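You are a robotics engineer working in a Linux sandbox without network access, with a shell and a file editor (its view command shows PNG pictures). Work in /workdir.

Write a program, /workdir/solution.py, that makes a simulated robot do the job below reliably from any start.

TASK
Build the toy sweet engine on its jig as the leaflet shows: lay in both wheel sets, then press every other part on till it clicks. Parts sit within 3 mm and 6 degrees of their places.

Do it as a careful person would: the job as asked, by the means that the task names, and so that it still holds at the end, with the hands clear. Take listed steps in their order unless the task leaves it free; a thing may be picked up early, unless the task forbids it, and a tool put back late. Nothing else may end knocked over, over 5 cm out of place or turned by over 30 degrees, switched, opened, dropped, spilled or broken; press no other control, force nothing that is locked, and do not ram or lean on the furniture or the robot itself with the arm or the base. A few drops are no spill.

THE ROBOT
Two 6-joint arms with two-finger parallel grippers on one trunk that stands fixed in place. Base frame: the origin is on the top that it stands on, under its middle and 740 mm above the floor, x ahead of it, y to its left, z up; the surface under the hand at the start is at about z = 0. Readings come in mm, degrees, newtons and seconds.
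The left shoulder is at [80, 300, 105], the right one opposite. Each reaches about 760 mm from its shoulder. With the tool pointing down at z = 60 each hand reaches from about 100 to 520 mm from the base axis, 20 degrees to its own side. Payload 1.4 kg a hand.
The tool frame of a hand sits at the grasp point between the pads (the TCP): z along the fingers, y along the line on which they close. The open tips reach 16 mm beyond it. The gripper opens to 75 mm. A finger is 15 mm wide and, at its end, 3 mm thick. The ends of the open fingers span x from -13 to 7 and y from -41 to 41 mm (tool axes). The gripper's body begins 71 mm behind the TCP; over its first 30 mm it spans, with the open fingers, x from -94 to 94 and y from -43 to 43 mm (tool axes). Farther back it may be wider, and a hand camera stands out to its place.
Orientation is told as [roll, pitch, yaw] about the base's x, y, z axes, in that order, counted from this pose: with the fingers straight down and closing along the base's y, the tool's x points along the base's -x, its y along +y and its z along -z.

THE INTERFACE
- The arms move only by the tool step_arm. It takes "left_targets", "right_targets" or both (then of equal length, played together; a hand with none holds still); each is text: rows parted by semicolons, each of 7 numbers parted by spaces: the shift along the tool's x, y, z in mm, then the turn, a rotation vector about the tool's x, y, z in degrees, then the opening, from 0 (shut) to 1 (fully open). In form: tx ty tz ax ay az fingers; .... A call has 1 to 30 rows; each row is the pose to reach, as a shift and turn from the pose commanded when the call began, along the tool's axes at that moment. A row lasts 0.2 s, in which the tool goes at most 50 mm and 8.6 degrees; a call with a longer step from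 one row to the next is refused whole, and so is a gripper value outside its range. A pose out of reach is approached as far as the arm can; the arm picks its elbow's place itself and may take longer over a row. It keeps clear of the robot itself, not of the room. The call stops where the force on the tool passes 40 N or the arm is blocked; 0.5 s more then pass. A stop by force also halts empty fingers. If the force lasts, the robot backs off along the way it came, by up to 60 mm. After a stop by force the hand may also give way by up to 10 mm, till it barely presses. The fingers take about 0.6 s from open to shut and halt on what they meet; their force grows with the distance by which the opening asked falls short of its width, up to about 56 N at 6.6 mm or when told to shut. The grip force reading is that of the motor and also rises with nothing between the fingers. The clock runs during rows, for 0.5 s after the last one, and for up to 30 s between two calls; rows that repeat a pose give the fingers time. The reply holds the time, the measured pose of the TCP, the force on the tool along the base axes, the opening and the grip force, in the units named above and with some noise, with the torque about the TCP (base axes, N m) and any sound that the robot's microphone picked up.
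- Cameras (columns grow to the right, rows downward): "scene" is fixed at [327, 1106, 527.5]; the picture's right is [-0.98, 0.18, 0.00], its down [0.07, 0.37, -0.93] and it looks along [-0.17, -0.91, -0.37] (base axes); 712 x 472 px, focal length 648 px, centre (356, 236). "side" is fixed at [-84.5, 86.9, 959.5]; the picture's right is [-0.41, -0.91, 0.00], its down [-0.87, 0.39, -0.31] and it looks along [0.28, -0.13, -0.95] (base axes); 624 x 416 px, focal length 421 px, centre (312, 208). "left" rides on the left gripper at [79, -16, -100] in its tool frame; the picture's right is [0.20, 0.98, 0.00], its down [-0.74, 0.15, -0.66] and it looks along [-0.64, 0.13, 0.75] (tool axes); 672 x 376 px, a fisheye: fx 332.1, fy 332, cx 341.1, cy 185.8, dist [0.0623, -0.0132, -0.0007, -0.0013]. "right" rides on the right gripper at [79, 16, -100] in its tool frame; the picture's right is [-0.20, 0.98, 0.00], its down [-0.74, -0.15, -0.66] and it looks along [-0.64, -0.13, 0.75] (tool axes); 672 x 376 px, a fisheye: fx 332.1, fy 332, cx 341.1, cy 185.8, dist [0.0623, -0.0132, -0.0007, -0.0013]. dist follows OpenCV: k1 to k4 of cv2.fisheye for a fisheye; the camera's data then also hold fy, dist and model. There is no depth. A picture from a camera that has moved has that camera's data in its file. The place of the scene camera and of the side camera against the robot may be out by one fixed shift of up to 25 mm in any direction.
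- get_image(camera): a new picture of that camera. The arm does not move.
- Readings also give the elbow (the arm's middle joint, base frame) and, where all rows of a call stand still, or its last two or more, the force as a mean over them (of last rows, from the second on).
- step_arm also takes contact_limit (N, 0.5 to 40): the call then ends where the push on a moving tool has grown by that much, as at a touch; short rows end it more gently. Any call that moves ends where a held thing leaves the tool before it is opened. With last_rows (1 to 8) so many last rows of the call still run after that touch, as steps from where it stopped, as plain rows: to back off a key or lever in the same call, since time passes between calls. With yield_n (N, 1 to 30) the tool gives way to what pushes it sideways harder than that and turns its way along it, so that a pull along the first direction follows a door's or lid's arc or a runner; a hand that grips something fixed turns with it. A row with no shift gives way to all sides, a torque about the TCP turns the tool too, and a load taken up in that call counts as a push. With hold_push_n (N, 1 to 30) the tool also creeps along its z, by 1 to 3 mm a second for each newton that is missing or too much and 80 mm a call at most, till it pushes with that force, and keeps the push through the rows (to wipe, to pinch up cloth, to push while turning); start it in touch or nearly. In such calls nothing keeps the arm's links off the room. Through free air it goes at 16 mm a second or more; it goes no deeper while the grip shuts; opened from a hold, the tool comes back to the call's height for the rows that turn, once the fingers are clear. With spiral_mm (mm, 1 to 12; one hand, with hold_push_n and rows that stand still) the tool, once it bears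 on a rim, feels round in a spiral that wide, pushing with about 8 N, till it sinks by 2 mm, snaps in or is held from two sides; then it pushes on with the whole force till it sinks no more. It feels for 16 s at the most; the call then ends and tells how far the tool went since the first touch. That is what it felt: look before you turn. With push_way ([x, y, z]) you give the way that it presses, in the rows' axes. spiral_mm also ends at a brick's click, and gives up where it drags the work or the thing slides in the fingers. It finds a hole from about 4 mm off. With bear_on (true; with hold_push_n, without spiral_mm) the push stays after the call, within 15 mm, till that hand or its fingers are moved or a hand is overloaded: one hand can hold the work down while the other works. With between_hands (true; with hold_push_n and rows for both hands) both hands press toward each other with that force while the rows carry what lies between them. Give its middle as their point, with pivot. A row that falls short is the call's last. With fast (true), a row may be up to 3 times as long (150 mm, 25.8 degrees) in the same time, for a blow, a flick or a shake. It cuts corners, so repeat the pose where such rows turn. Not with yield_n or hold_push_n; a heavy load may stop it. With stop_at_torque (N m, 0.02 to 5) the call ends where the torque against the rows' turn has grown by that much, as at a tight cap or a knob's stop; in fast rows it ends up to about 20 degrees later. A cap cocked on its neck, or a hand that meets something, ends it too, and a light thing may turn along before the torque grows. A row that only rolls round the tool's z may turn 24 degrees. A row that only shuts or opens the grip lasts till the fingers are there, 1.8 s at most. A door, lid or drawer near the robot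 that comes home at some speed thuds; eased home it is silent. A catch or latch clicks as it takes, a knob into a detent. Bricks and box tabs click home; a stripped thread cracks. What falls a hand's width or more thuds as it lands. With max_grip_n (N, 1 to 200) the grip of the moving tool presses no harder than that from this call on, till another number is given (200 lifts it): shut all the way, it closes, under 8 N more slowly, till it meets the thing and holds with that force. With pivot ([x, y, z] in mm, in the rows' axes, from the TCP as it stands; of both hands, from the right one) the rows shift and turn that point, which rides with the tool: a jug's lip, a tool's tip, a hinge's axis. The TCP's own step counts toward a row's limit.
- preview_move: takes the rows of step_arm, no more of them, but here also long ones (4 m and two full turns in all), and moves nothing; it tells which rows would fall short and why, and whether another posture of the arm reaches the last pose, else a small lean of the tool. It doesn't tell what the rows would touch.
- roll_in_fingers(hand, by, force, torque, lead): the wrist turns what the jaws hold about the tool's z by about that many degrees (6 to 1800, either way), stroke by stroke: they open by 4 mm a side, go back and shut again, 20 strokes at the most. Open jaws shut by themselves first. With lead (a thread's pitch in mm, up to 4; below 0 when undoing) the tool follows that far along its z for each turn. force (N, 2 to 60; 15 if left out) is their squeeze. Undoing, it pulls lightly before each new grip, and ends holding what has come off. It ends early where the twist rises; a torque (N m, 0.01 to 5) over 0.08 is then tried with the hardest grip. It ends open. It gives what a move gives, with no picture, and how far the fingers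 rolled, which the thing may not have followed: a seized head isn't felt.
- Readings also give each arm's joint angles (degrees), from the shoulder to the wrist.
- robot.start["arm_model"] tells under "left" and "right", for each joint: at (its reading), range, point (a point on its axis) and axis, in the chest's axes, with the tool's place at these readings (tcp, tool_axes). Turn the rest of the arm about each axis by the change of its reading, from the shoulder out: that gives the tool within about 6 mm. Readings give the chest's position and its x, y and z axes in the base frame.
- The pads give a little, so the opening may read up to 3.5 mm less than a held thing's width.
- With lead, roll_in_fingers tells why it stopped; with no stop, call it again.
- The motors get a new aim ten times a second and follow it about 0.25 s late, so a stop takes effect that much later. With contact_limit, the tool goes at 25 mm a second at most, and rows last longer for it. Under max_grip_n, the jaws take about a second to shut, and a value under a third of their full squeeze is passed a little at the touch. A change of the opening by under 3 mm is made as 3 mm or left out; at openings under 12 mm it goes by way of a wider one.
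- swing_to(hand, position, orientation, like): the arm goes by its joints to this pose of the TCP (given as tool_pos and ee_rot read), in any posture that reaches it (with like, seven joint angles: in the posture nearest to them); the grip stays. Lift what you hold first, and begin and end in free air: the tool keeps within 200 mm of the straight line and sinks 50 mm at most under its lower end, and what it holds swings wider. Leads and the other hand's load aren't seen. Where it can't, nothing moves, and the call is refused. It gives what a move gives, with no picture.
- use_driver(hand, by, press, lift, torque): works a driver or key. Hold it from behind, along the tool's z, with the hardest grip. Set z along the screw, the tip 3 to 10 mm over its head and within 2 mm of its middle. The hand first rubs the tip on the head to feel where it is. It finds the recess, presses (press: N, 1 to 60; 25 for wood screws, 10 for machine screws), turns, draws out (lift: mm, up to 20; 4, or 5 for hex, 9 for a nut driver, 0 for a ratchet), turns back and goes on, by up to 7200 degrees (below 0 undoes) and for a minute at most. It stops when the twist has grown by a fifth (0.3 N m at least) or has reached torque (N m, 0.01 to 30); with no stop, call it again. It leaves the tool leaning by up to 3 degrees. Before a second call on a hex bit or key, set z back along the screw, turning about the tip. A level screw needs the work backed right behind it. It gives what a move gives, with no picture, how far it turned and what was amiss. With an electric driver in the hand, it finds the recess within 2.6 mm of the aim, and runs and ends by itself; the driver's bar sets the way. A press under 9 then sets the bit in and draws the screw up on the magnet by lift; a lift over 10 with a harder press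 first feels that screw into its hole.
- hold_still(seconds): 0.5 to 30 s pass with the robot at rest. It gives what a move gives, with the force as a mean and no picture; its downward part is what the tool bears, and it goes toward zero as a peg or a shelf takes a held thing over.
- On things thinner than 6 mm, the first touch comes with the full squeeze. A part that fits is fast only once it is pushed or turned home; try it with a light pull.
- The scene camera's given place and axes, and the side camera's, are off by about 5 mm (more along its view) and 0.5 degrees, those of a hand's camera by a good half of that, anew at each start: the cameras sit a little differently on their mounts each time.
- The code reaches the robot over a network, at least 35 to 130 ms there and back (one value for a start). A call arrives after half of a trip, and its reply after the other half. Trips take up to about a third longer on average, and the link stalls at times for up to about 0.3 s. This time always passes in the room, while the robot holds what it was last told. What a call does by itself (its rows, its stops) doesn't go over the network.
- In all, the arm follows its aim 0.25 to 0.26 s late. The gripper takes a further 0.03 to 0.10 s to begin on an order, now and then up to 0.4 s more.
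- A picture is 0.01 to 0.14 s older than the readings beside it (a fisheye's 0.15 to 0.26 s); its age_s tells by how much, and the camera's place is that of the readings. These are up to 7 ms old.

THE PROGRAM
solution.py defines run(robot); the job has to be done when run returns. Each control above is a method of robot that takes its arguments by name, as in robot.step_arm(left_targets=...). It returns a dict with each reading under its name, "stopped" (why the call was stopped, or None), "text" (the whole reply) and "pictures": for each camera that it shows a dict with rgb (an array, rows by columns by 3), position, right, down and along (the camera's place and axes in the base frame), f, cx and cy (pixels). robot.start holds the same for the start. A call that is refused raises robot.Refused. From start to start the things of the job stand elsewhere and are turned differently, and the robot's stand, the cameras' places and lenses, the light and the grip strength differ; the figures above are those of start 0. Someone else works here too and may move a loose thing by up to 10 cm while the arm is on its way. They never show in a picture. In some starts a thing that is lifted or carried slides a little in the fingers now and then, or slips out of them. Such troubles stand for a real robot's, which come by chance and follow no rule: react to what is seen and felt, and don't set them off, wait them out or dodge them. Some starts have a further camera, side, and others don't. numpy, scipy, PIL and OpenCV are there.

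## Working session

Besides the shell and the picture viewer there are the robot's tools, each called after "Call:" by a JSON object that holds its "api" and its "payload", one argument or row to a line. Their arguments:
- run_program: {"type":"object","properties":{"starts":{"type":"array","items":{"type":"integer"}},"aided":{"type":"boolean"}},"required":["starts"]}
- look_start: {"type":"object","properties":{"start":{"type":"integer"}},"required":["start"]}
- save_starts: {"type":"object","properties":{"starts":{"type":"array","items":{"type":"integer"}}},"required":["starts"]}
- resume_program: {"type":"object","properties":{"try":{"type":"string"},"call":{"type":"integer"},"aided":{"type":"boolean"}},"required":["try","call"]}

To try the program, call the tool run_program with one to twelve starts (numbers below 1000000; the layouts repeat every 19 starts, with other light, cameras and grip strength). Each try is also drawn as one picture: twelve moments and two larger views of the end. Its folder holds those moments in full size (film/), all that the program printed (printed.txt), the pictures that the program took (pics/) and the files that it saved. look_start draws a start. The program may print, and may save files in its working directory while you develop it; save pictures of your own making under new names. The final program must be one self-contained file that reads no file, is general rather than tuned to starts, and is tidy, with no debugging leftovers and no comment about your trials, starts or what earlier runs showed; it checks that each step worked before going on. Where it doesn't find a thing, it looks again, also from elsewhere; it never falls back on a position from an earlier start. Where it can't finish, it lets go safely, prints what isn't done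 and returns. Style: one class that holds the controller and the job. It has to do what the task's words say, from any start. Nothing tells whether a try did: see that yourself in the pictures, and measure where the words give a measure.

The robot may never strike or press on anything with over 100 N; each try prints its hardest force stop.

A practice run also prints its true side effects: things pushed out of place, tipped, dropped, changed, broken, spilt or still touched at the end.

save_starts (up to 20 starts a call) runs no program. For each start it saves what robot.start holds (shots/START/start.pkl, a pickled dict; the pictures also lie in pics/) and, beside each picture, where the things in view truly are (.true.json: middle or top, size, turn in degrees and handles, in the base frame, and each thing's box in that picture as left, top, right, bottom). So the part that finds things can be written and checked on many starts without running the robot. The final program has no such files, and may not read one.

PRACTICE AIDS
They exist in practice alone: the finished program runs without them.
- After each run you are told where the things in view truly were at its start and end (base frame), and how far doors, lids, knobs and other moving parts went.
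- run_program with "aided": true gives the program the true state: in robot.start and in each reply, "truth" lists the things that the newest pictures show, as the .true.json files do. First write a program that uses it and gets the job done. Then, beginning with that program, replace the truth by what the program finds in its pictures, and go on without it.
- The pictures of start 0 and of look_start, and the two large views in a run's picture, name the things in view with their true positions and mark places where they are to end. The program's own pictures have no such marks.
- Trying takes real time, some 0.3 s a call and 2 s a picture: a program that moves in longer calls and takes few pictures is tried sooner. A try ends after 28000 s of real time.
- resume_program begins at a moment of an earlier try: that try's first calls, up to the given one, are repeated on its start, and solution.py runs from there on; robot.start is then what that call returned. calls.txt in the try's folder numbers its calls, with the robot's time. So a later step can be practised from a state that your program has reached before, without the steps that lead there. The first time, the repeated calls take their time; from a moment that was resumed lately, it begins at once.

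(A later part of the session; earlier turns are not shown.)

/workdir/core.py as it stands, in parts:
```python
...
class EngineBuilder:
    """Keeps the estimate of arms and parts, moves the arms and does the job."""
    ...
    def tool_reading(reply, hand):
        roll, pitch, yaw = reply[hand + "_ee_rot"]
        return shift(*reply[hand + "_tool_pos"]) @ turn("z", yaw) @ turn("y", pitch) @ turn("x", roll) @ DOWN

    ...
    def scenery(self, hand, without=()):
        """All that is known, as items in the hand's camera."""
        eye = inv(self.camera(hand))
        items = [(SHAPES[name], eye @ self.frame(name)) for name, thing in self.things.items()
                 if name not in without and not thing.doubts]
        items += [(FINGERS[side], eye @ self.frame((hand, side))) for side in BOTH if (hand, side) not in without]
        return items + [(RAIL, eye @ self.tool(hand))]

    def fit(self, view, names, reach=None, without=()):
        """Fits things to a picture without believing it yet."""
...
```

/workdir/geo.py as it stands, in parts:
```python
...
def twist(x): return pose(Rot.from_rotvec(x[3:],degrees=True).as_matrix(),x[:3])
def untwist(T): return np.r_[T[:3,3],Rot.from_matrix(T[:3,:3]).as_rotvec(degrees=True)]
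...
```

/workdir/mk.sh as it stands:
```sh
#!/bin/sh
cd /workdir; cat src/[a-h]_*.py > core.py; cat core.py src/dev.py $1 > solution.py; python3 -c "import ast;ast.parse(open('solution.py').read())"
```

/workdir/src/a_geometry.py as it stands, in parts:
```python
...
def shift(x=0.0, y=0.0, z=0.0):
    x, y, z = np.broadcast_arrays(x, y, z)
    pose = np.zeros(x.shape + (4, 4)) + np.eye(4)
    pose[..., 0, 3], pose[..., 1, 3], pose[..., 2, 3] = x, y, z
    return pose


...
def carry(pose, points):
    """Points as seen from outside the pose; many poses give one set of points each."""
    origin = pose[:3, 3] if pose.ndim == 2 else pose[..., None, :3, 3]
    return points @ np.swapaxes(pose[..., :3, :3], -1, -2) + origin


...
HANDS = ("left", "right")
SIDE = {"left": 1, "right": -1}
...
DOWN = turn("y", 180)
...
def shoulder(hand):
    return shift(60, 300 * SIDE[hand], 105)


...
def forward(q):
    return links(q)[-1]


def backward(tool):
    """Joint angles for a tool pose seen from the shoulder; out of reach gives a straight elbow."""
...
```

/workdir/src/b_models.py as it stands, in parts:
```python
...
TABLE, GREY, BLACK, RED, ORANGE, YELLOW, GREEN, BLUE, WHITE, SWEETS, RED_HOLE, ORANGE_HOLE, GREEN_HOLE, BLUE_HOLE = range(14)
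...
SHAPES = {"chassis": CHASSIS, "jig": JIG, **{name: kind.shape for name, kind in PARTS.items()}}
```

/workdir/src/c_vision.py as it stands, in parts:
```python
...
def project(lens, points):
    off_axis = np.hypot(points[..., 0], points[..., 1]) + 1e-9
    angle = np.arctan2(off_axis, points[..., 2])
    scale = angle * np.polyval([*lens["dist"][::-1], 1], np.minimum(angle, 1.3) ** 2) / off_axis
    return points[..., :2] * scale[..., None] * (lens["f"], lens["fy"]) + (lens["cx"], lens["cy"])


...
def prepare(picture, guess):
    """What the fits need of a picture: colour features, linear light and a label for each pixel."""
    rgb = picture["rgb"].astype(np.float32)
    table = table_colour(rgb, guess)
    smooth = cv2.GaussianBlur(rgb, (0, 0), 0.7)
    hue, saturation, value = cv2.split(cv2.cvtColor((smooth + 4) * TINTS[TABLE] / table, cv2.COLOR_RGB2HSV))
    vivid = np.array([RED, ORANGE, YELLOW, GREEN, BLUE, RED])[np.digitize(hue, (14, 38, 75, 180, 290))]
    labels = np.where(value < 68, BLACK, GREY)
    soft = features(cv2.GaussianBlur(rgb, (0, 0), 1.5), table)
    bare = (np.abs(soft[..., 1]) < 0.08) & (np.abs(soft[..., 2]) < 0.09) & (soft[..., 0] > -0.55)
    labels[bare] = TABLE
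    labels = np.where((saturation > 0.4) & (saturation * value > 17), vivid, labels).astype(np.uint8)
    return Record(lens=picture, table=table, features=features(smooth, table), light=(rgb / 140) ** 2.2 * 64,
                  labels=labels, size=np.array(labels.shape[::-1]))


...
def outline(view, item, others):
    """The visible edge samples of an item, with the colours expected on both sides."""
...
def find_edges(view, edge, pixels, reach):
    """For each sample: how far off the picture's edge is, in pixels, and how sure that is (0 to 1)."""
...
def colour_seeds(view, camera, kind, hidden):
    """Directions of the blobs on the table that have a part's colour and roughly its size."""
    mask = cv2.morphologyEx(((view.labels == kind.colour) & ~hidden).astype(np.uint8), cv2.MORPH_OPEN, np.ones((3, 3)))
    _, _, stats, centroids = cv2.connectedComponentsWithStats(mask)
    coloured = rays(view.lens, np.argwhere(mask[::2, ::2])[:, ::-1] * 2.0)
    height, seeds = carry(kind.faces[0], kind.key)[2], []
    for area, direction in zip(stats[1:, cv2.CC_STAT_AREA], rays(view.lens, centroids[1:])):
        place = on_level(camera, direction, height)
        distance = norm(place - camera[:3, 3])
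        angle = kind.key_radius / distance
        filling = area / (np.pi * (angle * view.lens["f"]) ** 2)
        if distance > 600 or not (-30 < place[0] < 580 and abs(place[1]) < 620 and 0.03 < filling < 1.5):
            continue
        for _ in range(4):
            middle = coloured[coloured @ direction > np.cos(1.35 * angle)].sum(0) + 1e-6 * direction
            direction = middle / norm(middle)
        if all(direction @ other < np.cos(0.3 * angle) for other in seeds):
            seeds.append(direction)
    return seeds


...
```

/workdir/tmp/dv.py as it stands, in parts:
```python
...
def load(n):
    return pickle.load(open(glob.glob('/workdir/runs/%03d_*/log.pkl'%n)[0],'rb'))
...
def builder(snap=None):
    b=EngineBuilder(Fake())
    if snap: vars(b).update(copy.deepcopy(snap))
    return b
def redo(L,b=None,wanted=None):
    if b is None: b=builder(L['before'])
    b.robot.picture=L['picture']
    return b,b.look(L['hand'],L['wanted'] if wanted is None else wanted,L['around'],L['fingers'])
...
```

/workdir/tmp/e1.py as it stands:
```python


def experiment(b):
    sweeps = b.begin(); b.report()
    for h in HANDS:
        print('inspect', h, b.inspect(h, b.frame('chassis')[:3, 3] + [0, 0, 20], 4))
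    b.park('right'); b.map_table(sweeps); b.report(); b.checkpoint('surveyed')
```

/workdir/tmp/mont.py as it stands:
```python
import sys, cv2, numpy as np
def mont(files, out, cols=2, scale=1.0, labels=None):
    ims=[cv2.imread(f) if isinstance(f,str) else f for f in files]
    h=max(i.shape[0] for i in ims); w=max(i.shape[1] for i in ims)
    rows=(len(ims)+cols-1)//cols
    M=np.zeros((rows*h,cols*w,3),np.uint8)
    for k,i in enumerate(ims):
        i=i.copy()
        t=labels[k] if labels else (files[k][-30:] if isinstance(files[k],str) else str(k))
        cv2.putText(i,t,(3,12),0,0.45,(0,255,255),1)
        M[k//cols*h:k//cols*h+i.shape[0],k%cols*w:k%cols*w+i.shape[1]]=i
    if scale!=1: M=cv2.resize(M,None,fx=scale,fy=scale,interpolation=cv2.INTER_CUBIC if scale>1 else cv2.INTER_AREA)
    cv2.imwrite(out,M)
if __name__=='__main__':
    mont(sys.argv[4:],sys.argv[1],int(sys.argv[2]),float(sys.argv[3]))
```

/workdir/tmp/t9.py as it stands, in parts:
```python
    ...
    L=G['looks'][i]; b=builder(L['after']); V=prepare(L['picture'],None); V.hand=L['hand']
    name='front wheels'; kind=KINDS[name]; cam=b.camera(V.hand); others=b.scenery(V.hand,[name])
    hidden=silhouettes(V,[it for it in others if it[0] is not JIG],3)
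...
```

View /workdir/tmp/a.png

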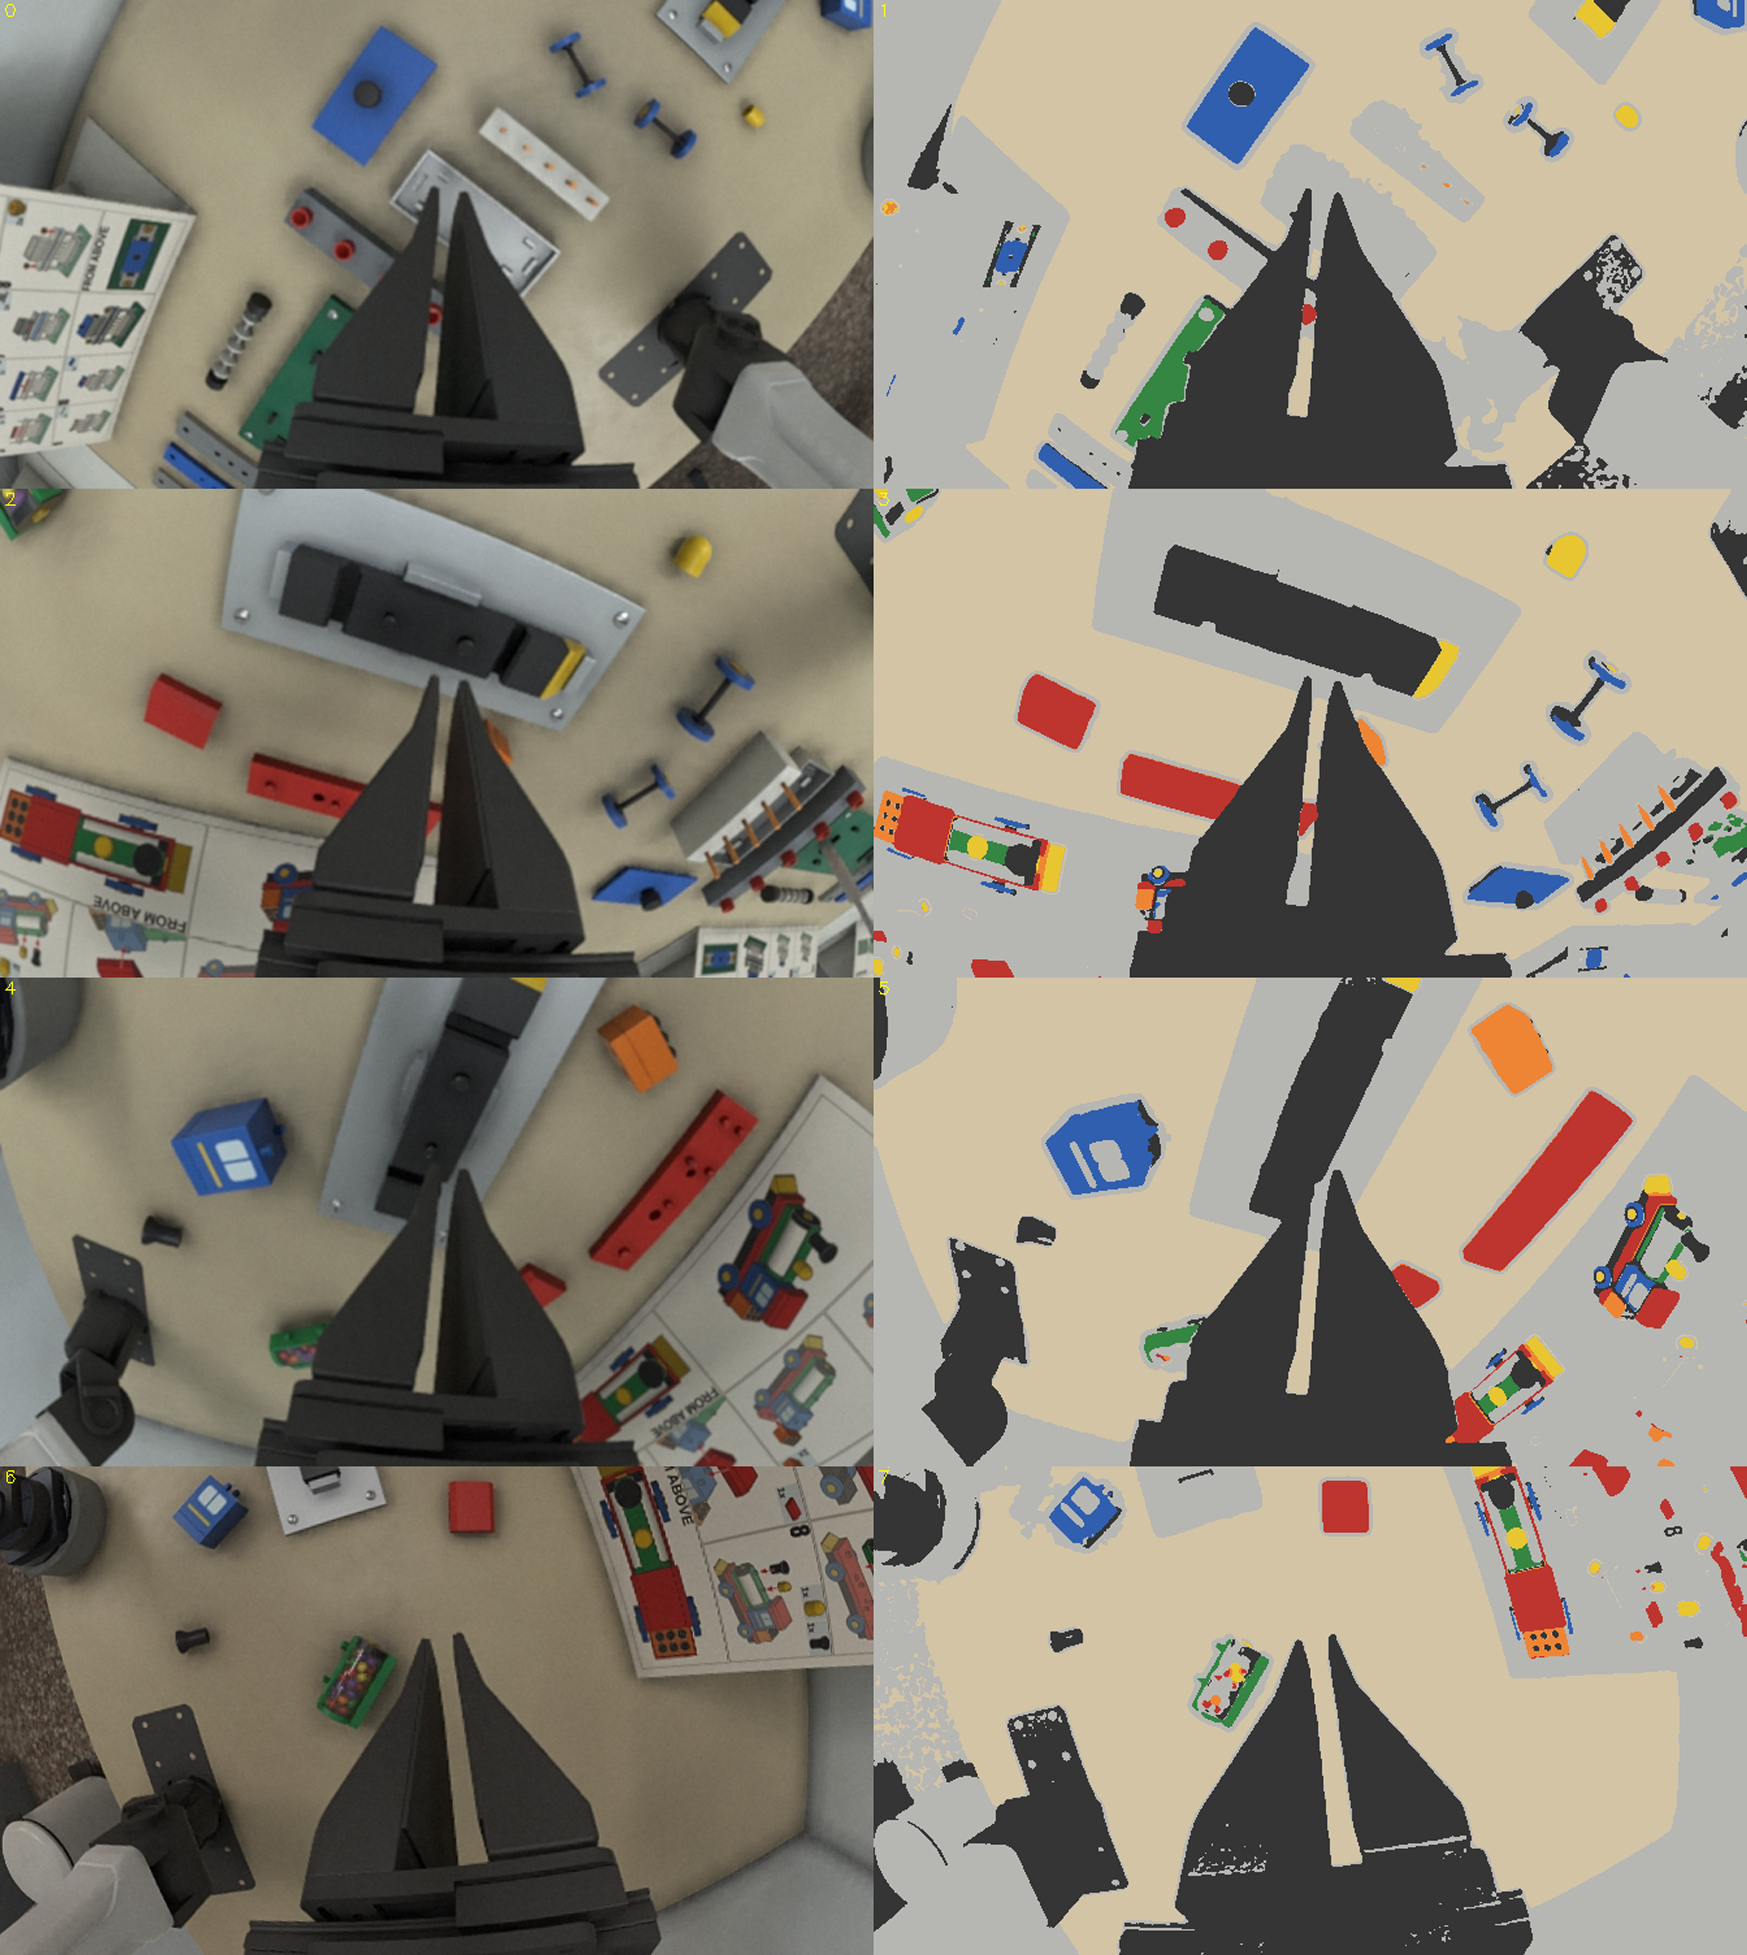

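```bash
cd /workdir && python3 - <<'E'
import re
p='src/c_vision.py'; s=open(p).read()
s=s.replace("""    labels = np.where((saturation > 0.4) & (saturation * value > 17), vivid, labels).astype(np.uint8)
""","""    needed = np.where(vivid >= GREEN, 0.6, 1)
    labels = np.where((saturation > 0.4 * needed) & (saturation * value > 17 * needed), vivid, labels).astype(np.uint8)
""")
s=s.replace("""        for _ in range(4):
            middle = coloured[coloured @ direction > np.cos(1.35 * angle)].sum(0) + 1e-6 * direction
""","""        for width in (2, 1.5, 1.25, 1.25):
            middle = coloured[coloured @ direction > np.cos(width * angle)].sum(0) + 1e-6 * direction
""")
open(p,'w').write(s)
E
./mk.sh tmp/e1.py; cat >> tmp/dv.py <<'E'
def edges(L,name,b=None,Z=6,half=50):
    b=b or builder(L['after']); V=prepare(L['picture'],None); V.hand=L['hand']
    for t in b.things.values(): t.doubts=0
    f=b.fit(V,[name])[name]; m=SHAPES[name]; e=outline(V,(m,f.pose),b.scenery(V.hand,[name]))
    px=project(V.lens,carry(f.pose,e.points)); off,sure=find_edges(V,e,px,2)
    c=project(V.lens,carry(f.pose,m.centre)); half=max(18,1.2*m.radius*332/norm(carry(f.pose,m.centre))); Z=240/half
    M=np.array([[Z,0,240-Z*c[0]],[0,Z,240-Z*c[1]]]); im=cv2.warpAffine((255*(L['picture']['rgb'][:,:,::-1]/255.)**.7).astype(np.uint8),M,(480,480),flags=cv2.INTER_CUBIC)
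    for p,a,o,s,pl in zip(px,e.across,off,sure,e.plain):
        A=M[:,:2]@p+M[:,2]; B=A+Z*o*a
        cv2.line(im,tuple(A.astype(int)),tuple(B.astype(int)),(0,int(255*s),int(255*(1-s))),1); cv2.circle(im,tuple(A.astype(int)),1,(255,255,0) if pl else (255,255,255),-1)
    cv2.putText(im,'%s ov %.2f found %.2f shown %.2f merit %.2f'%(name,f.overlap,f.found,f.shown,f.merit),(3,470),0,.5,(255,255,255),1)
    return im
E
cat > tmp/t10.py <<'E'
from dv import *
G=load(8); L=G['looks']
b,v=redo(L[4],wanted=['front wheels']); print(b.things.keys())
core.BELIEVED=.2
b,v=redo(L[4],wanted=['front wheels']); b2,v=redo(L[10],wanted=['front wheels'])
mont([edges(L[4],'front wheels',b),edges(L[10],'front wheels',b2)]+[edges(L[i],n) for i,n in ((6,'cab'),(12,'cab'),(17,'cab'),(11,'dome'),(13,'dome'),(8,'boiler'),(11,'boiler'),(16,'boiler'),(12,'deck'),(12,'bunker'))],'tmp/a.png',4)
E
python3 tmp/t10.py
```

```text
dict_keys(['deck', 'bunker', 'roof', 'dome', 'chimney', 'front wheels'])Traceback (most recent call last):
  File "/workdir/tmp/t10.py", line 6, in <module>
    mont([edges(L[4],'front wheels',b),edges(L[10],'front wheels',b2)]+[edges(L[i],n) for i,n in ((6,'cab'),(12,'cab'),(17,'cab'),(11,'dome'),(13,'dome'),(8,'boiler'),(11,'boiler'),(16,'boiler'),(12,'deck'),(12,'bunker'))],'tmp/a.png',4)
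                                       ~~~~~^^^^^^^^^^^^^^^^^^^^^^^^^
  File "/workdir/tmp/dv.py", line 39, in edges
    f=b.fit(V,[name])[name]; m=SHAPES[name]; e=outline(V,(m,f.pose),b.scenery(V.hand,[name]))
      ~~~~~^^^^^^^^^^
  File "/workdir/core.py", line 780, in fit
    items, jacobian = self.sight(view.hand, names)
                      ~~~~~~~~~~^^^^^^^^^^^^^^^^^^
  File "/workdir/core.py", line 764, in sight
    model, poses = FINGERS[name[1]] if isinstance(name, tuple) else SHAPES[name], eye @ self.frame(name, probes)
                                                                                        ~~~~~~~~~~^^^^^^^^^^^^^^
  File "/workdir/core.py", line 715, in frame
    thing = self.things[name]
            ~~~~~~~~~~~^^^^^^
KeyError: 'front wheels'
```

View /workdir/tmp/a.png

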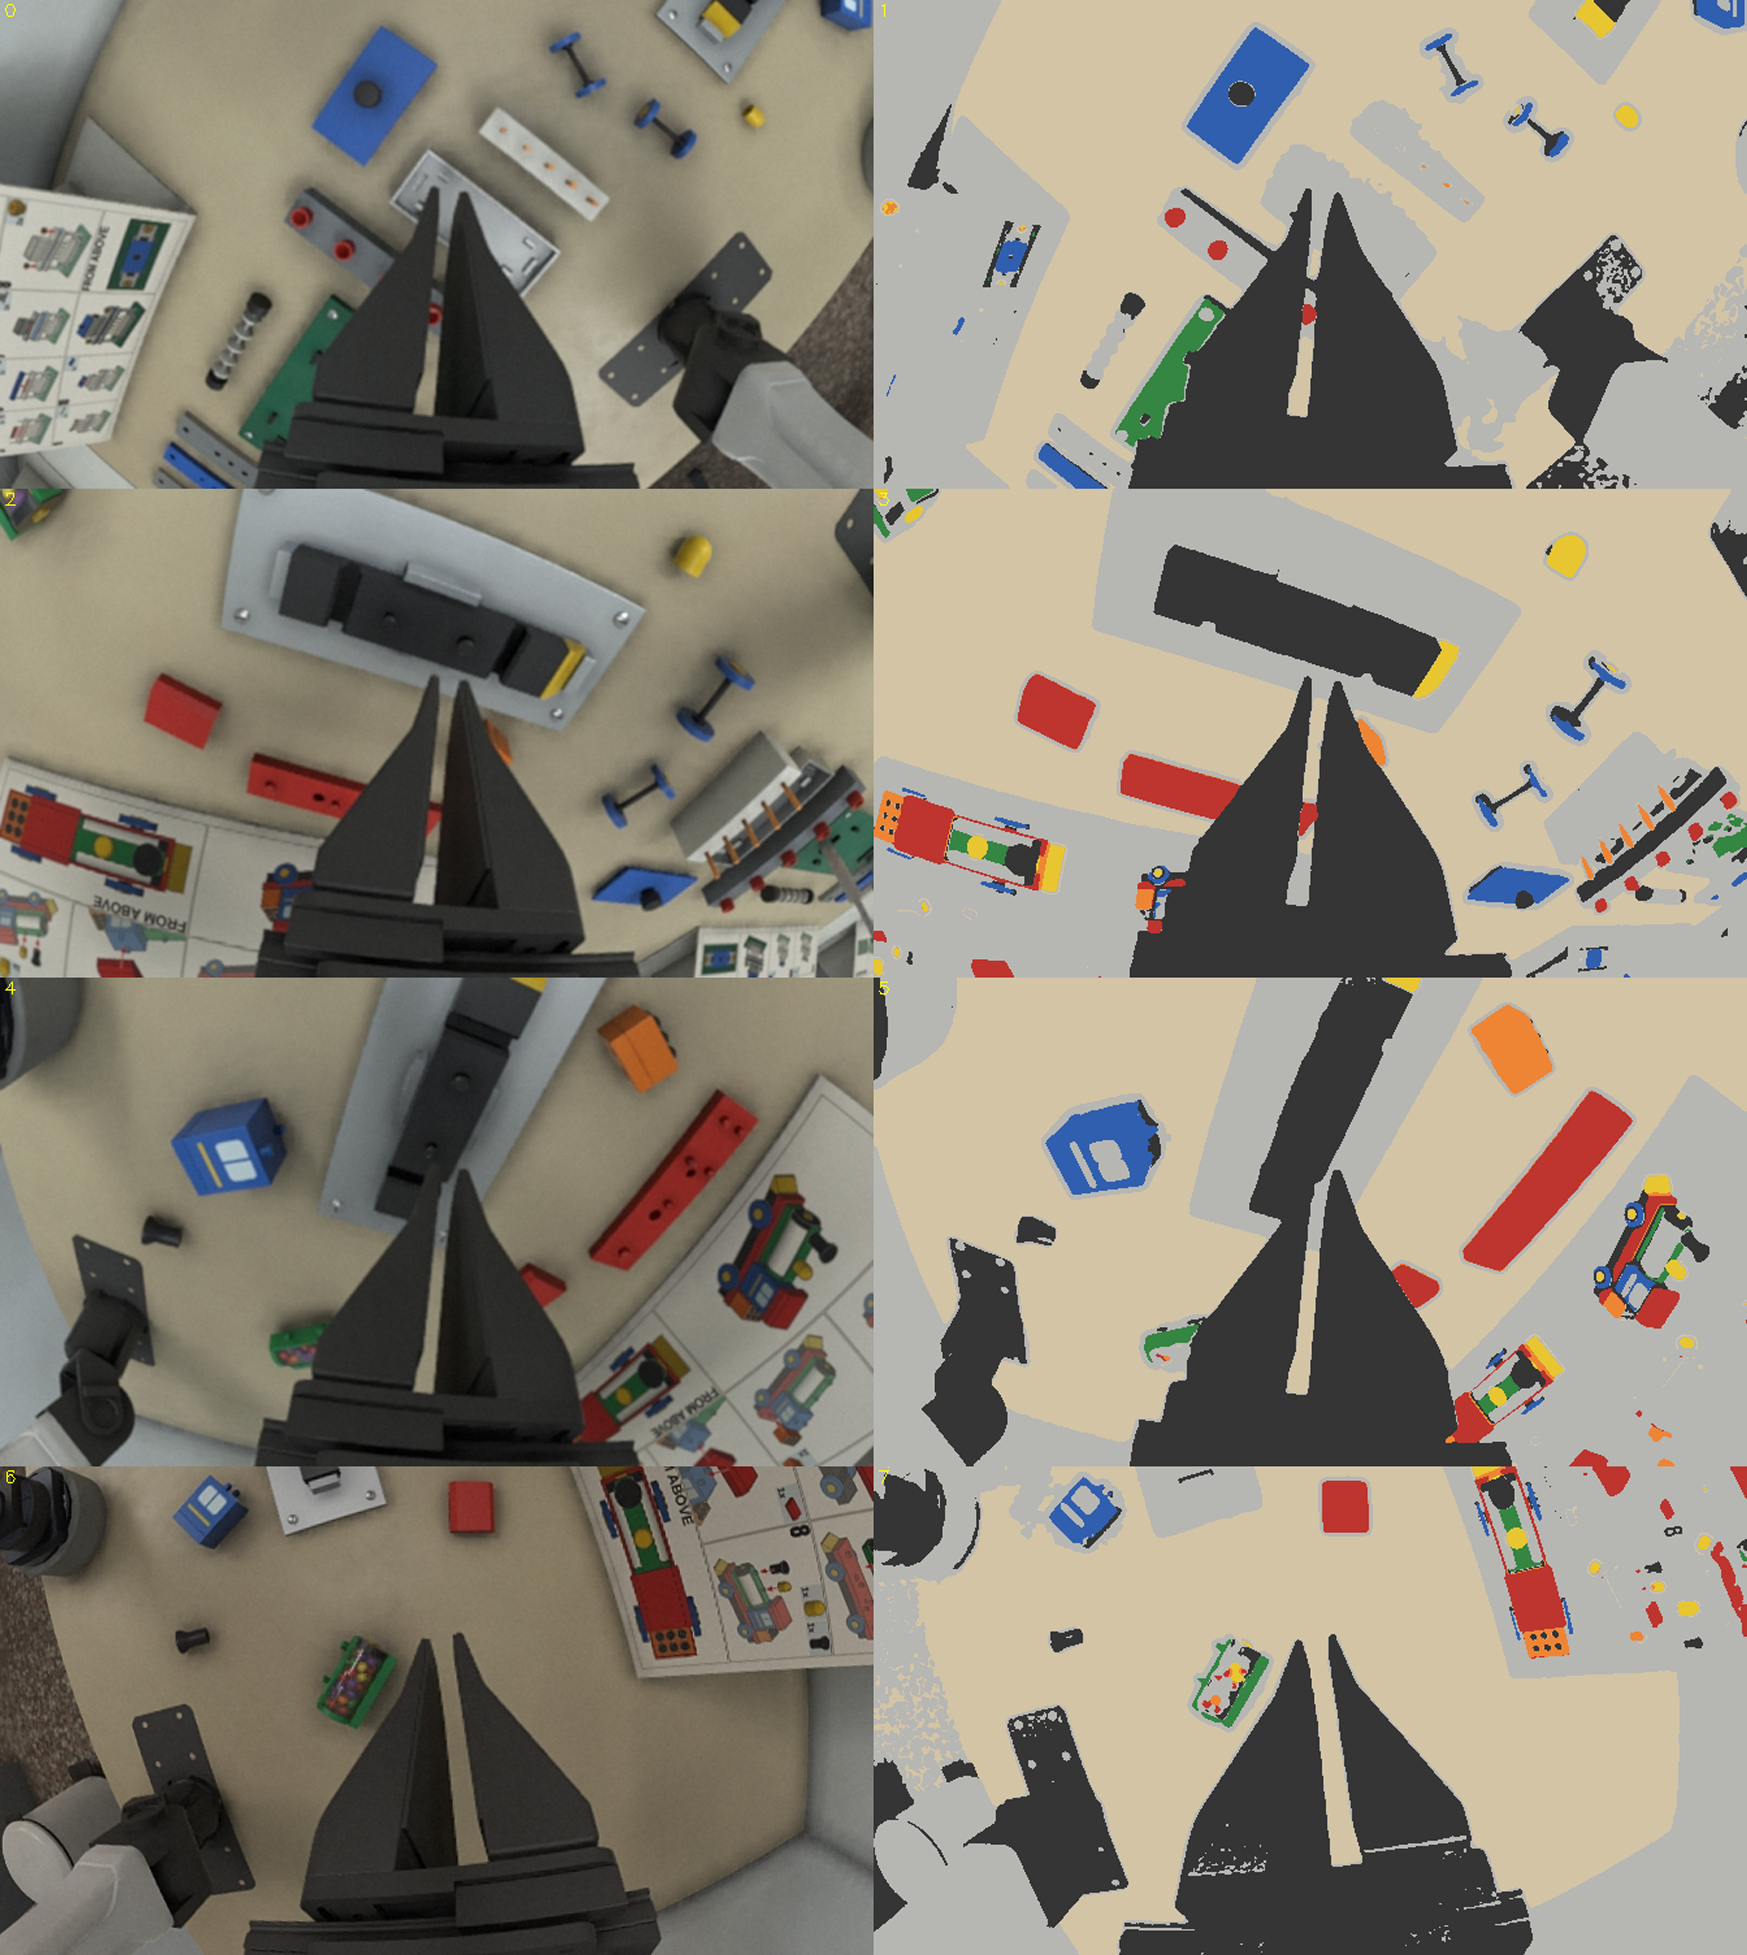

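```bash
cd /workdir && sed -i "s/^core.BELIEVED=.2/core.BELIEVED=.2; L[10]['around']=None/" tmp/t10.py && python3 tmp/t10.py
```

```text
dict_keys(['deck', 'bunker', 'roof', 'dome', 'chimney', 'front wheels'])
```

View /workdir/tmp/a.png

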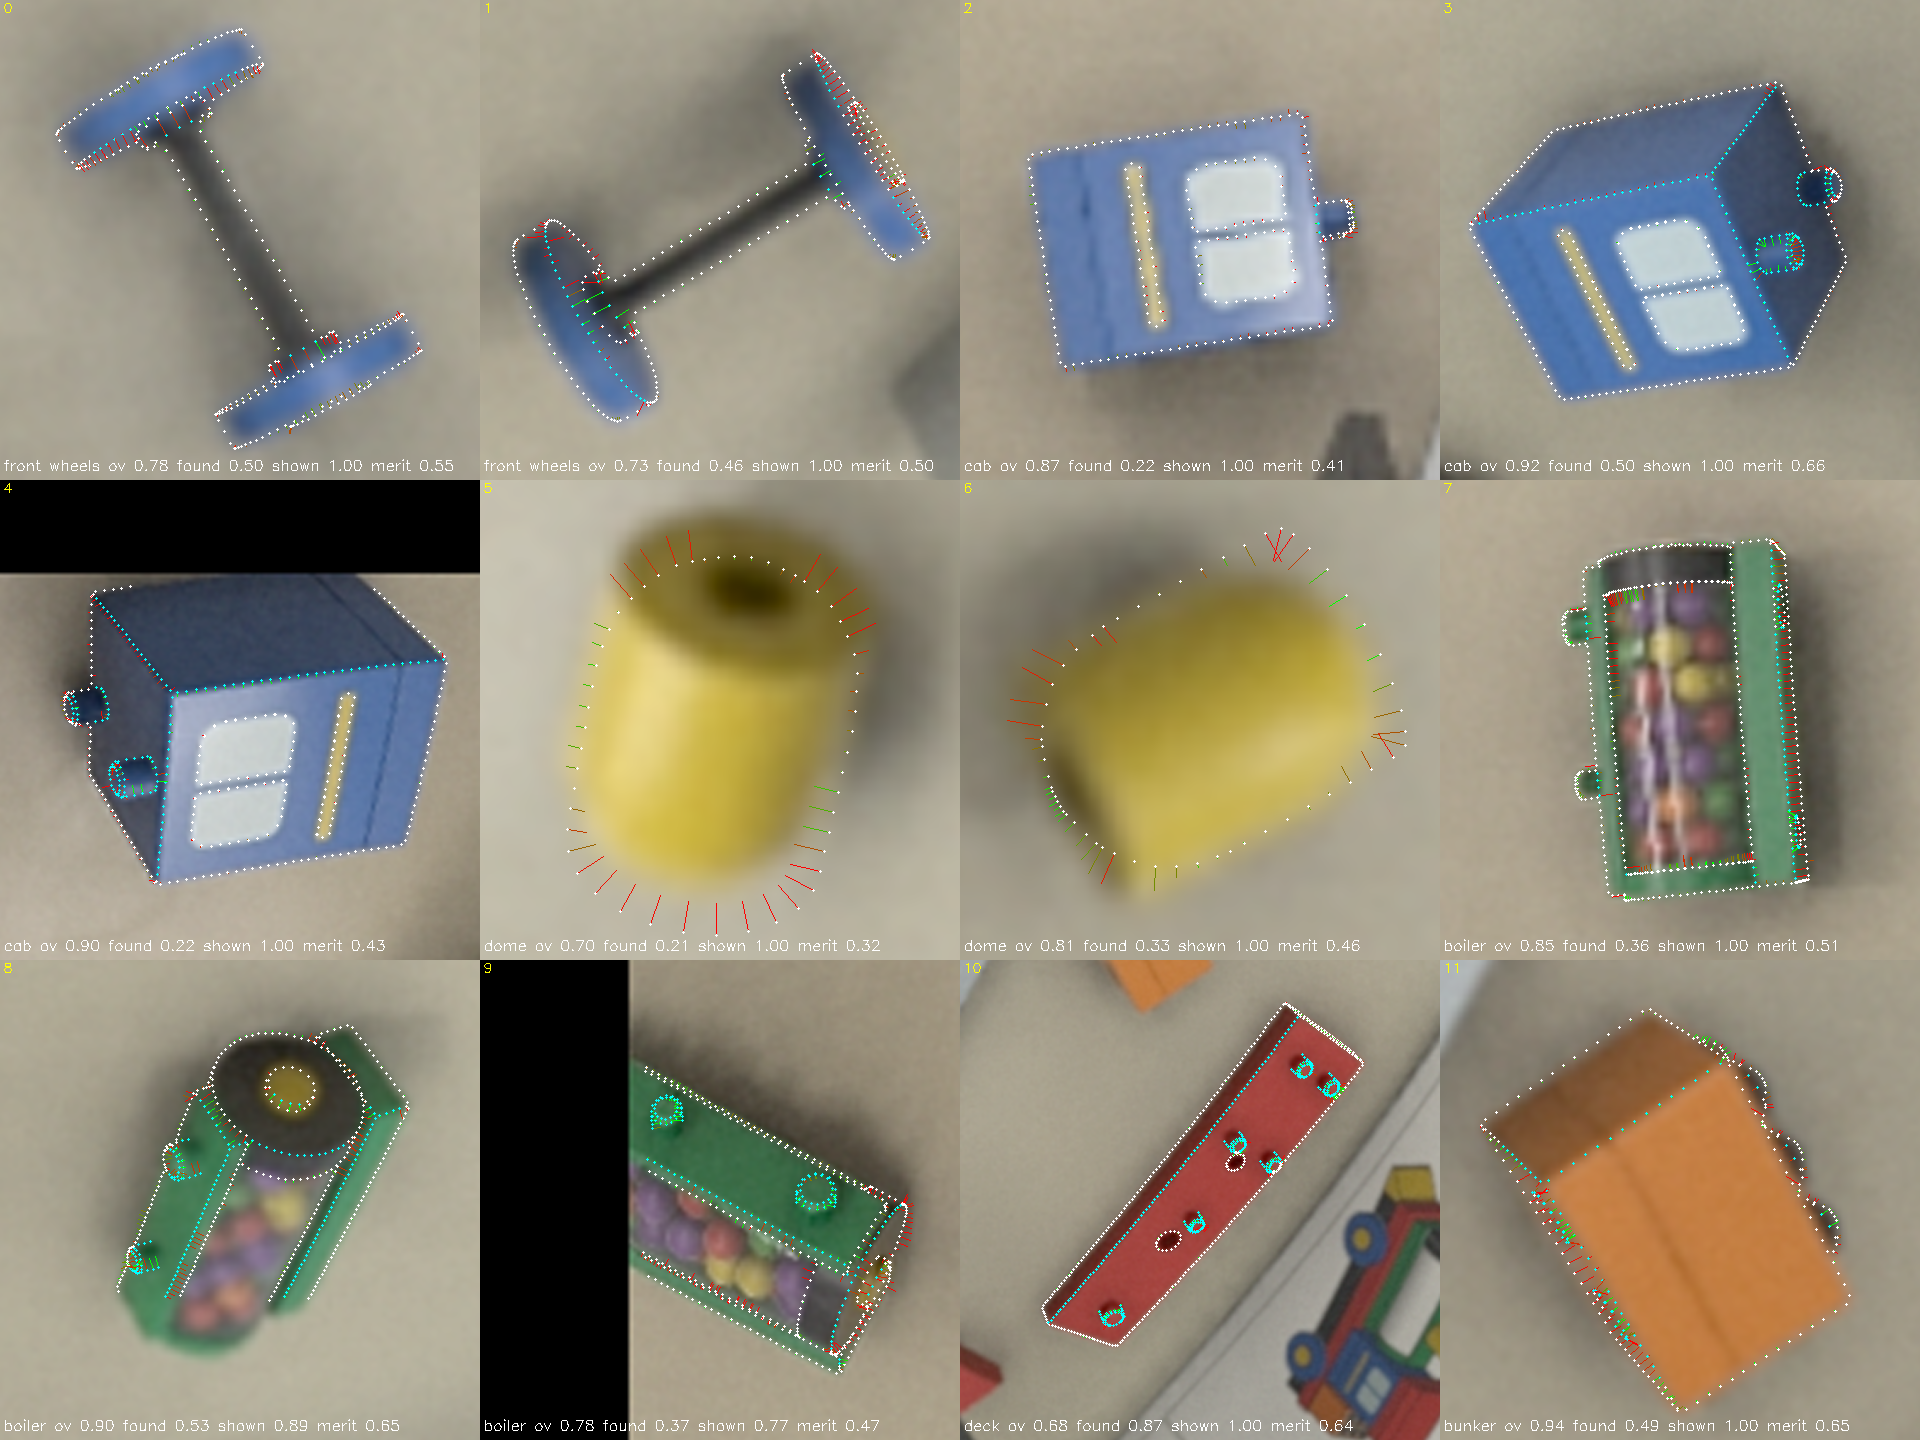

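```bash
cd /workdir && cat > tmp/t11.py <<'E'
from dv import *
G=load(8); S=pickle.load(open('shots/9/start.pkl','rb'))
print([c for c in G['calls'] if c[1]=='step_arm'][3][3])
def jac(q):
    T=forward(q); lv=shift(*T[:3,3]); J=np.array([untwist(inv(lv)@forward(q+d)@inv(T)@lv) for d in 1e-3*np.eye(6)]).T/1e-3
    J[:3]*=57.3/1000; return J
for h in HANDS:
    C=shift(400,295*SIDE[h],120)@DOWN; C=EngineBuilder.tool_reading(S,h); R=[];Tq=[];Cs=[];Q=[]
    rel=np.eye(4)
    for n,name,k,r in G['calls']:
        if name!='step_arm' or h+'_targets' not in k: continue
        rel=rel@twist([float(x) for x in k[h+'_targets'].split(';')[-1].split()[:6]])
        q=backward(inv(shoulder(h))@EngineBuilder.tool_reading(r,h)); Cs.append(rel);Q.append(q)
        Tq.append(-jac(q).T@np.r_[r[h+'_force'],r[h+'_ft_torque']])
    Cs,Q,Tq=map(np.array,(Cs,Q,Tq))
    from scipy.optimize import least_squares
    D=lambda p: backward(inv(shoulder(h))@C@twist(p[:6])@Cs)-Q
    s=least_squares(lambda p:(np.radians(D(p))*p[6:12]+p[12:]-Tq).ravel(),np.r_[np.zeros(6),80,80,80,10,10,10,np.zeros(6)])
    print(h,s.x.reshape(3,6),'res',s.fun.reshape(-1,6).std(0),'tq',Tq.std(0), (C@twist(s.x[:6]))[:3,3])
    print(np.c_[D(s.x),Tq])
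E
python3 tmp/t11.py
```

```text
{'stopped': None, 'text': "time_s: 15.1\nleft_tool_pos: [302.6, 186.1, 248.9]\nleft_ee_rot: [-13.6, 26.3, 82.5]\nleft_force: [3.9, -0.4, 3.7]\nleft_ft_torque: [0.01, -0.01, -0.08]\nleft_finger_gap: 6.7\nleft_gripper_force: 0.2\nleft_joint angles: [-0.3, -11.8, 0.0, 96.2, 84.3, 62.7, 88.1]\nleft_elbow: [26.0, 300.0, 363.1]\nright_tool_pos: [231.1, -379.8, 298.6]\nright_ee_rot: [-0.7, -35.8, -24.6]\nright_force: [2.0, 1.3, 4.6]\nright_ft_torque: [0.07, -0.11, -0.01]\nright_finger_gap: 75.0\nright_gripper_force: 0.0\nright_joint angles: [-24.2, -26.0, 0.0, 85.2, 85.0, 90.9, 0.3]\nright_elbow: [-27.0, -260.7, 342.2]\nleft joints allow a turn about the tool's z of: [220.0, -20.0]\nchest position: [-0.1, 0.0, 105.0]\nchest axes: [[1.0, 0.0, 0.0], [0.0, 1.0, 0.0], [0.0, 0.0, 1.0]]", 'time_s': 15.1, 'left_tool_pos': [302.6, 186.1, 248.9], 'left_ee_rot': [-13.6, 26.3, 82.5], 'left_force': [3.9, -0.4, 3.7], 'left_ft_torque': [0.01, -0.01, -0.08], 'left_finger_gap': 6.7, 'left_gripper_force': 0.2, 'left_joint angles': [-0.3, -11.8, 0.0, 96.2, 84.3, 62.7, 88.1], 'left_elbow': [26.0, 300.0, 363.1], 'right_tool_pos': [231.1, -379.8, 298.6], 'right_ee_rot': [-0.7, -35.8, -24.6], 'right_force': [2.0, 1.3, 4.6], 'right_ft_torque': [0.07, -0.11, -0.01], 'right_finger_gap': 75.0, 'right_gripper_force': 0.0, 'right_joint angles': [-24.2, -26.0, 0.0, 85.2, 85.0, 90.9, 0.3], 'right_elbow': [-27.0, -260.7, 342.2], "left joints allow a turn about the tool's z of": [220.0, -20.0], 'chest position': [-0.1, 0.0, 105.0], 'chest axes': [[1.0, 0.0, 0.0], [0.0, 1.0, 0.0], [0.0, 0.0, 1.0]]}
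left [[ -3.49 -32.86 -33.32   0.84  -4.2    5.21]
 [  2.67 -16.14  75.05 -54.98  -0.22   0.04]
 [  0.11  -0.59   4.91   1.97  -0.07   0.02]] res [0.38 0.48 0.87 0.72 0.26 0.16] tq [0.41 0.58 1.63 1.01 0.26 0.16] [402.1  260.04 146.26]
[[ 0.98 -0.48 -5.5   2.59  4.86  3.24  0.25 -0.64 -1.31 -0.54 -0.26  0.04]
 [-7.06 -1.32 -3.06  0.92 -0.79 -2.22 -0.19  0.7   0.79  0.05 -0.11 -0.04]
 [-4.   -3.01 -2.64  1.38  0.66 -0.06 -0.27  0.27  1.48  0.92 -0.39  0.13]
 [-2.24 -1.68 -3.17  1.81  3.29  1.98 -0.48  0.14  1.49  0.91 -0.36  0.29]
 [-2.04  0.67 -4.    2.43  5.97  1.7   0.85 -0.49 -1.73 -0.99  0.33 -0.22]
 [-0.16 -1.13 -5.27  2.52  4.48  3.81 -0.5  -0.82 -1.35 -0.35  0.34 -0.03]
 [-6.01 -1.37 -2.42  0.92 -2.66 -0.86 -0.58  0.37  0.5   0.11  0.21 -0.05]
 [-6.36 -2.87 -2.66  1.53 -4.36  0.75  0.11  0.47  2.44  1.86  0.08 -0.28]
 [-6.48 -2.6  -3.73  2.18 -4.3  -0.22 -0.22 -0.34  0.41  0.62  0.01 -0.04]
 [-5.32 -0.54 -5.02  3.45 -3.76 -1.41  0.18 -0.96 -2.7  -1.85 -0.17  0.09]
 [-5.05 -3.77 -2.7   1.1  -0.99 -0.89 -0.2   0.55  2.25  1.49 -0.16  0.26]
 [ 0.75 -1.58 -4.05  1.8   4.5   3.65  0.42 -0.83 -1.24 -0.31 -0.42  0.13]]
right [[ -6.26  12.24 -10.08  -1.7   -0.45  -1.87]
 [  3.7  -10.19  95.2  -98.31  -4.63   8.88]
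 [ -0.17   0.07   5.34   2.93  -0.06   0.12]] res [0.38 0.81 0.48 0.31 0.24 0.19] tq [0.38 0.85 1.8  1.14 0.26 0.24] [ 403.85 -281.34  130.9 ]
[[-2.01  2.23 -2.09  1.79 -3.07 -2.6  -0.43  0.77  1.2   0.49  0.46 -0.21]
 [-0.43  1.36 -2.51  1.44 -2.91 -1.43  0.42  0.73  1.01  0.16  0.09 -0.01]
 [ 0.24  1.12 -2.79  1.39 -2.3  -1.82  0.18  0.27  1.17  0.63  0.41 -0.22]
 [ 0.73  3.15 -4.05  1.98 -2.19  0.04 -0.55 -0.13 -0.71 -0.4  -0.09  0.15]
 [ 2.25  1.84 -3.37  1.55 -1.96  0.56 -0.05 -0.76 -0.92 -0.12 -0.39 -0.04]
 [ 0.15  1.97 -4.08  1.74 -1.86 -1.5   0.33 -1.15 -1.22  0.08 -0.2   0.01]
 [ 0.51  0.66 -2.69  1.32 -1.51 -2.02 -0.1   1.01  1.03  0.18  0.05 -0.12]
 [ 0.24  0.94 -5.11  2.9   0.08 -0.38 -0.57 -1.27 -3.09 -2.08 -0.07  0.46]
 [ 0.92 -2.56 -1.78  0.72  0.14 -1.95  0.11  0.71  2.78  2.09  0.08 -0.31]
 [ 0.28  0.7  -4.61  3.02 -1.57 -1.68 -0.77 -1.14 -3.1  -2.21  0.34 -0.48]
 [-1.68  2.55 -4.22  1.89 -3.   -0.8  -0.43 -0.78 -1.35 -0.44  0.3   0.02]]
```

```bash
cd /workdir && cat > tmp/t11.py <<'E'
from dv import *
G=load(8); S=pickle.load(open('shots/9/start.pkl','rb'))
def jac(q):
    T=forward(q); lv=shift(*T[:3,3]); J=np.array([untwist(inv(lv)@forward(q+d)@inv(T)@lv) for d in 1e-3*np.eye(6)]).T/1e-3
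    J[:3]*=57.3/1000; return J
from scipy.optimize import least_squares
for h in HANDS:
    C=EngineBuilder.tool_reading(S,h); W=[];Tq=[];Cs=[];Q=[]
    rel=np.eye(4)
    for n,name,k,r in G['calls']:
        if name!='step_arm' or h+'_targets' not in k: continue
        rel=rel@twist([float(x) for x in k[h+'_targets'].split(';')[-1].split()[:6]])
        q=backward(inv(shoulder(h))@EngineBuilder.tool_reading(r,h)); Cs.append(rel);Q.append(q); W.append(np.r_[r[h+'_force'],r[h+'_ft_torque']])
        Tq.append(-jac(q).T@W[-1])
    Cs,Q,Tq,W=map(np.array,(Cs,Q,Tq,W))
    D=lambda p: backward(inv(shoulder(h))@C@twist(p[:6])@Cs)-Q
    s=least_squares(lambda p:D(p).ravel(),np.zeros(6))
    print(h,s.x, (C@twist(s.x[:6]))[:3,3]); d=D(s.x)
    print(np.c_[d,np.array([m[7]-m[6] for m in G['moves'] if m[1]==h]),Tq])
    J=np.array([jac(q) for q in Q])
    def model(p):
        tau=np.radians(d)*p[:6]; Wt=np.diag([1,1,1,p[7],p[7],p[7]]); A=Wt@J
        return -(Wt@np.linalg.solve(A@A.transpose(0,2,1)+p[6]**2*np.eye(6),A@tau[...,None]))[...,0]
    s=least_squares(lambda p:((model(p)-W)*[1,1,1,10,10,10]).ravel(),[80,80,80,10,10,10,.02,.1]); print(s.x.round(3).tolist(),s.fun.reshape(-1,6).std(0),(W*[1,1,1,10,10,10]).std(0))
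E
python3 tmp/t11.py
```

```text
left [-2.24 -1.51 -0.8   0.25 -0.2   0.19] [400.45 290.81 113.2 ]Traceback (most recent call last):
  File "/workdir/tmp/t11.py", line 19, in <module>
    print(np.c_[d,np.array([m[7]-m[6] for m in G['moves'] if m[1]==h]),Tq])
          ~~~~~^^^^^^^^^^^^^^^^^^^^^^^^^^^^^^^^^^^^^^^^^^^^^^^^^^^^^^^^^^^
    res = self.concatenate(tuple(objs), axis=axis)
ValueError: all the input array dimensions except for the concatenation axis must match exactly, but along dimension 0, the array at index 0 has size 12 and the array at index 1 has size 11
```

```bash
cd /workdir && sed -i "s/,np.array(\[m\[7\]-m\[6\] for m in G\['moves'\] if m\[1\]==h\])//" tmp/t11.py && python3 tmp/t11.py
```

```text
left [-2.24 -1.51 -0.8   0.25 -0.2   0.19] [400.45 290.81 113.2 ]
[[ 0.43  0.58 -1.51  0.86 -0.37  0.34  0.25 -0.64 -1.31 -0.54 -0.26  0.04]
 [-0.23  0.72  0.48 -0.25  1.53 -0.59 -0.19  0.7   0.79  0.05 -0.11 -0.04]
 [ 0.64 -0.86  1.19 -0.59  0.08 -0.25 -0.27  0.27  1.48  0.92 -0.39  0.13]
 [ 0.25 -0.39  0.49 -1.08  0.02 -0.08 -0.48  0.14  1.49  0.91 -0.36  0.29]
 [-0.66  0.35 -0.85 -1.06  1.26 -1.36  0.85 -0.49 -1.73 -0.99  0.33 -0.22]
 [-0.59 -0.06 -1.25  0.75 -0.63  0.97 -0.5  -0.82 -1.35 -0.35  0.34 -0.03]
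 [-0.29  0.69  0.96 -1.51  0.21 -0.15 -0.58  0.37  0.5   0.11  0.21 -0.05]
 [-0.36 -1.33  0.33 -0.73 -0.84  1.59  0.11  0.47  2.44  1.86  0.08 -0.28]
 [-0.44 -1.1  -0.72 -0.08 -0.77  0.64 -0.22 -0.34  0.41  0.62  0.01 -0.04]
 [ 0.54  1.   -1.42  0.9  -0.5  -0.62  0.18 -0.96 -2.7  -1.85 -0.17  0.09]
 [ 0.57 -1.07  0.42 -1.04  1.21 -0.43 -0.2   0.55  2.25  1.49 -0.16  0.26]
 [ 0.14 -0.56 -0.06 -0.   -0.79  0.72  0.42 -0.83 -1.24 -0.31 -0.42  0.13]]
[9.393, 33.296, 110.407, -11.135, 11.771, -13.457, -0.0, 0.0] [1.36 2.49 2.11 0.56 0.81 0.54] [2.62 3.56 3.46 0.66 0.91 0.49]
right [ 0.31  1.96  1.21 -0.1   0.06 -0.25] [ 396.97 -291.42  119.63]
[[-0.93 -0.24  1.19  0.73 -0.17 -1.35 -0.43  0.77  1.2   0.49  0.46 -0.21]
 [ 0.02  0.44  1.34 -1.17 -1.55  0.66  0.42  0.73  1.01  0.16  0.09 -0.01]
 [ 0.31 -0.68  0.92 -0.72 -0.36 -0.36  0.18  0.27  1.17  0.63  0.41 -0.22]
 [-0.23  0.97 -0.84  0.31 -0.46  0.41 -0.55 -0.13 -0.71 -0.4  -0.09  0.15]
 [ 0.08 -0.22 -1.08  0.43 -1.02 -0.35 -0.05 -0.76 -0.92 -0.12 -0.39 -0.04]
 [ 1.33 -0.57 -0.68  0.59  1.12 -0.26  0.33 -1.15 -1.22  0.08 -0.2   0.01]
 [ 0.02  1.33  0.5  -0.96 -0.87 -1.05 -0.1   1.01  1.03  0.18  0.05 -0.12]
 [-0.3   1.22 -1.34  0.48  0.65  0.66 -0.57 -1.27 -3.09 -2.08 -0.07  0.46]
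 [ 0.44 -1.8   1.3  -1.21  0.65 -0.91  0.11  0.71  2.78  2.09  0.08 -0.31]
 [-0.23  1.05 -0.97  0.41 -0.98 -0.64 -0.77 -1.14 -3.1  -2.21  0.34 -0.48]
 [-0.5   0.04 -0.91  0.8  -0.01  0.44 -0.43 -0.78 -1.35 -0.44  0.3   0.02]]
[8585343.948, 4043311.228, 16172825.01, -2427460.664, 1444253.139, 57154658.098, 135.524, 0.033] [1.55 1.34 0.97 0.68 0.92 0.34] [3.27 3.87 3.59 0.66 0.92 0.62]
```

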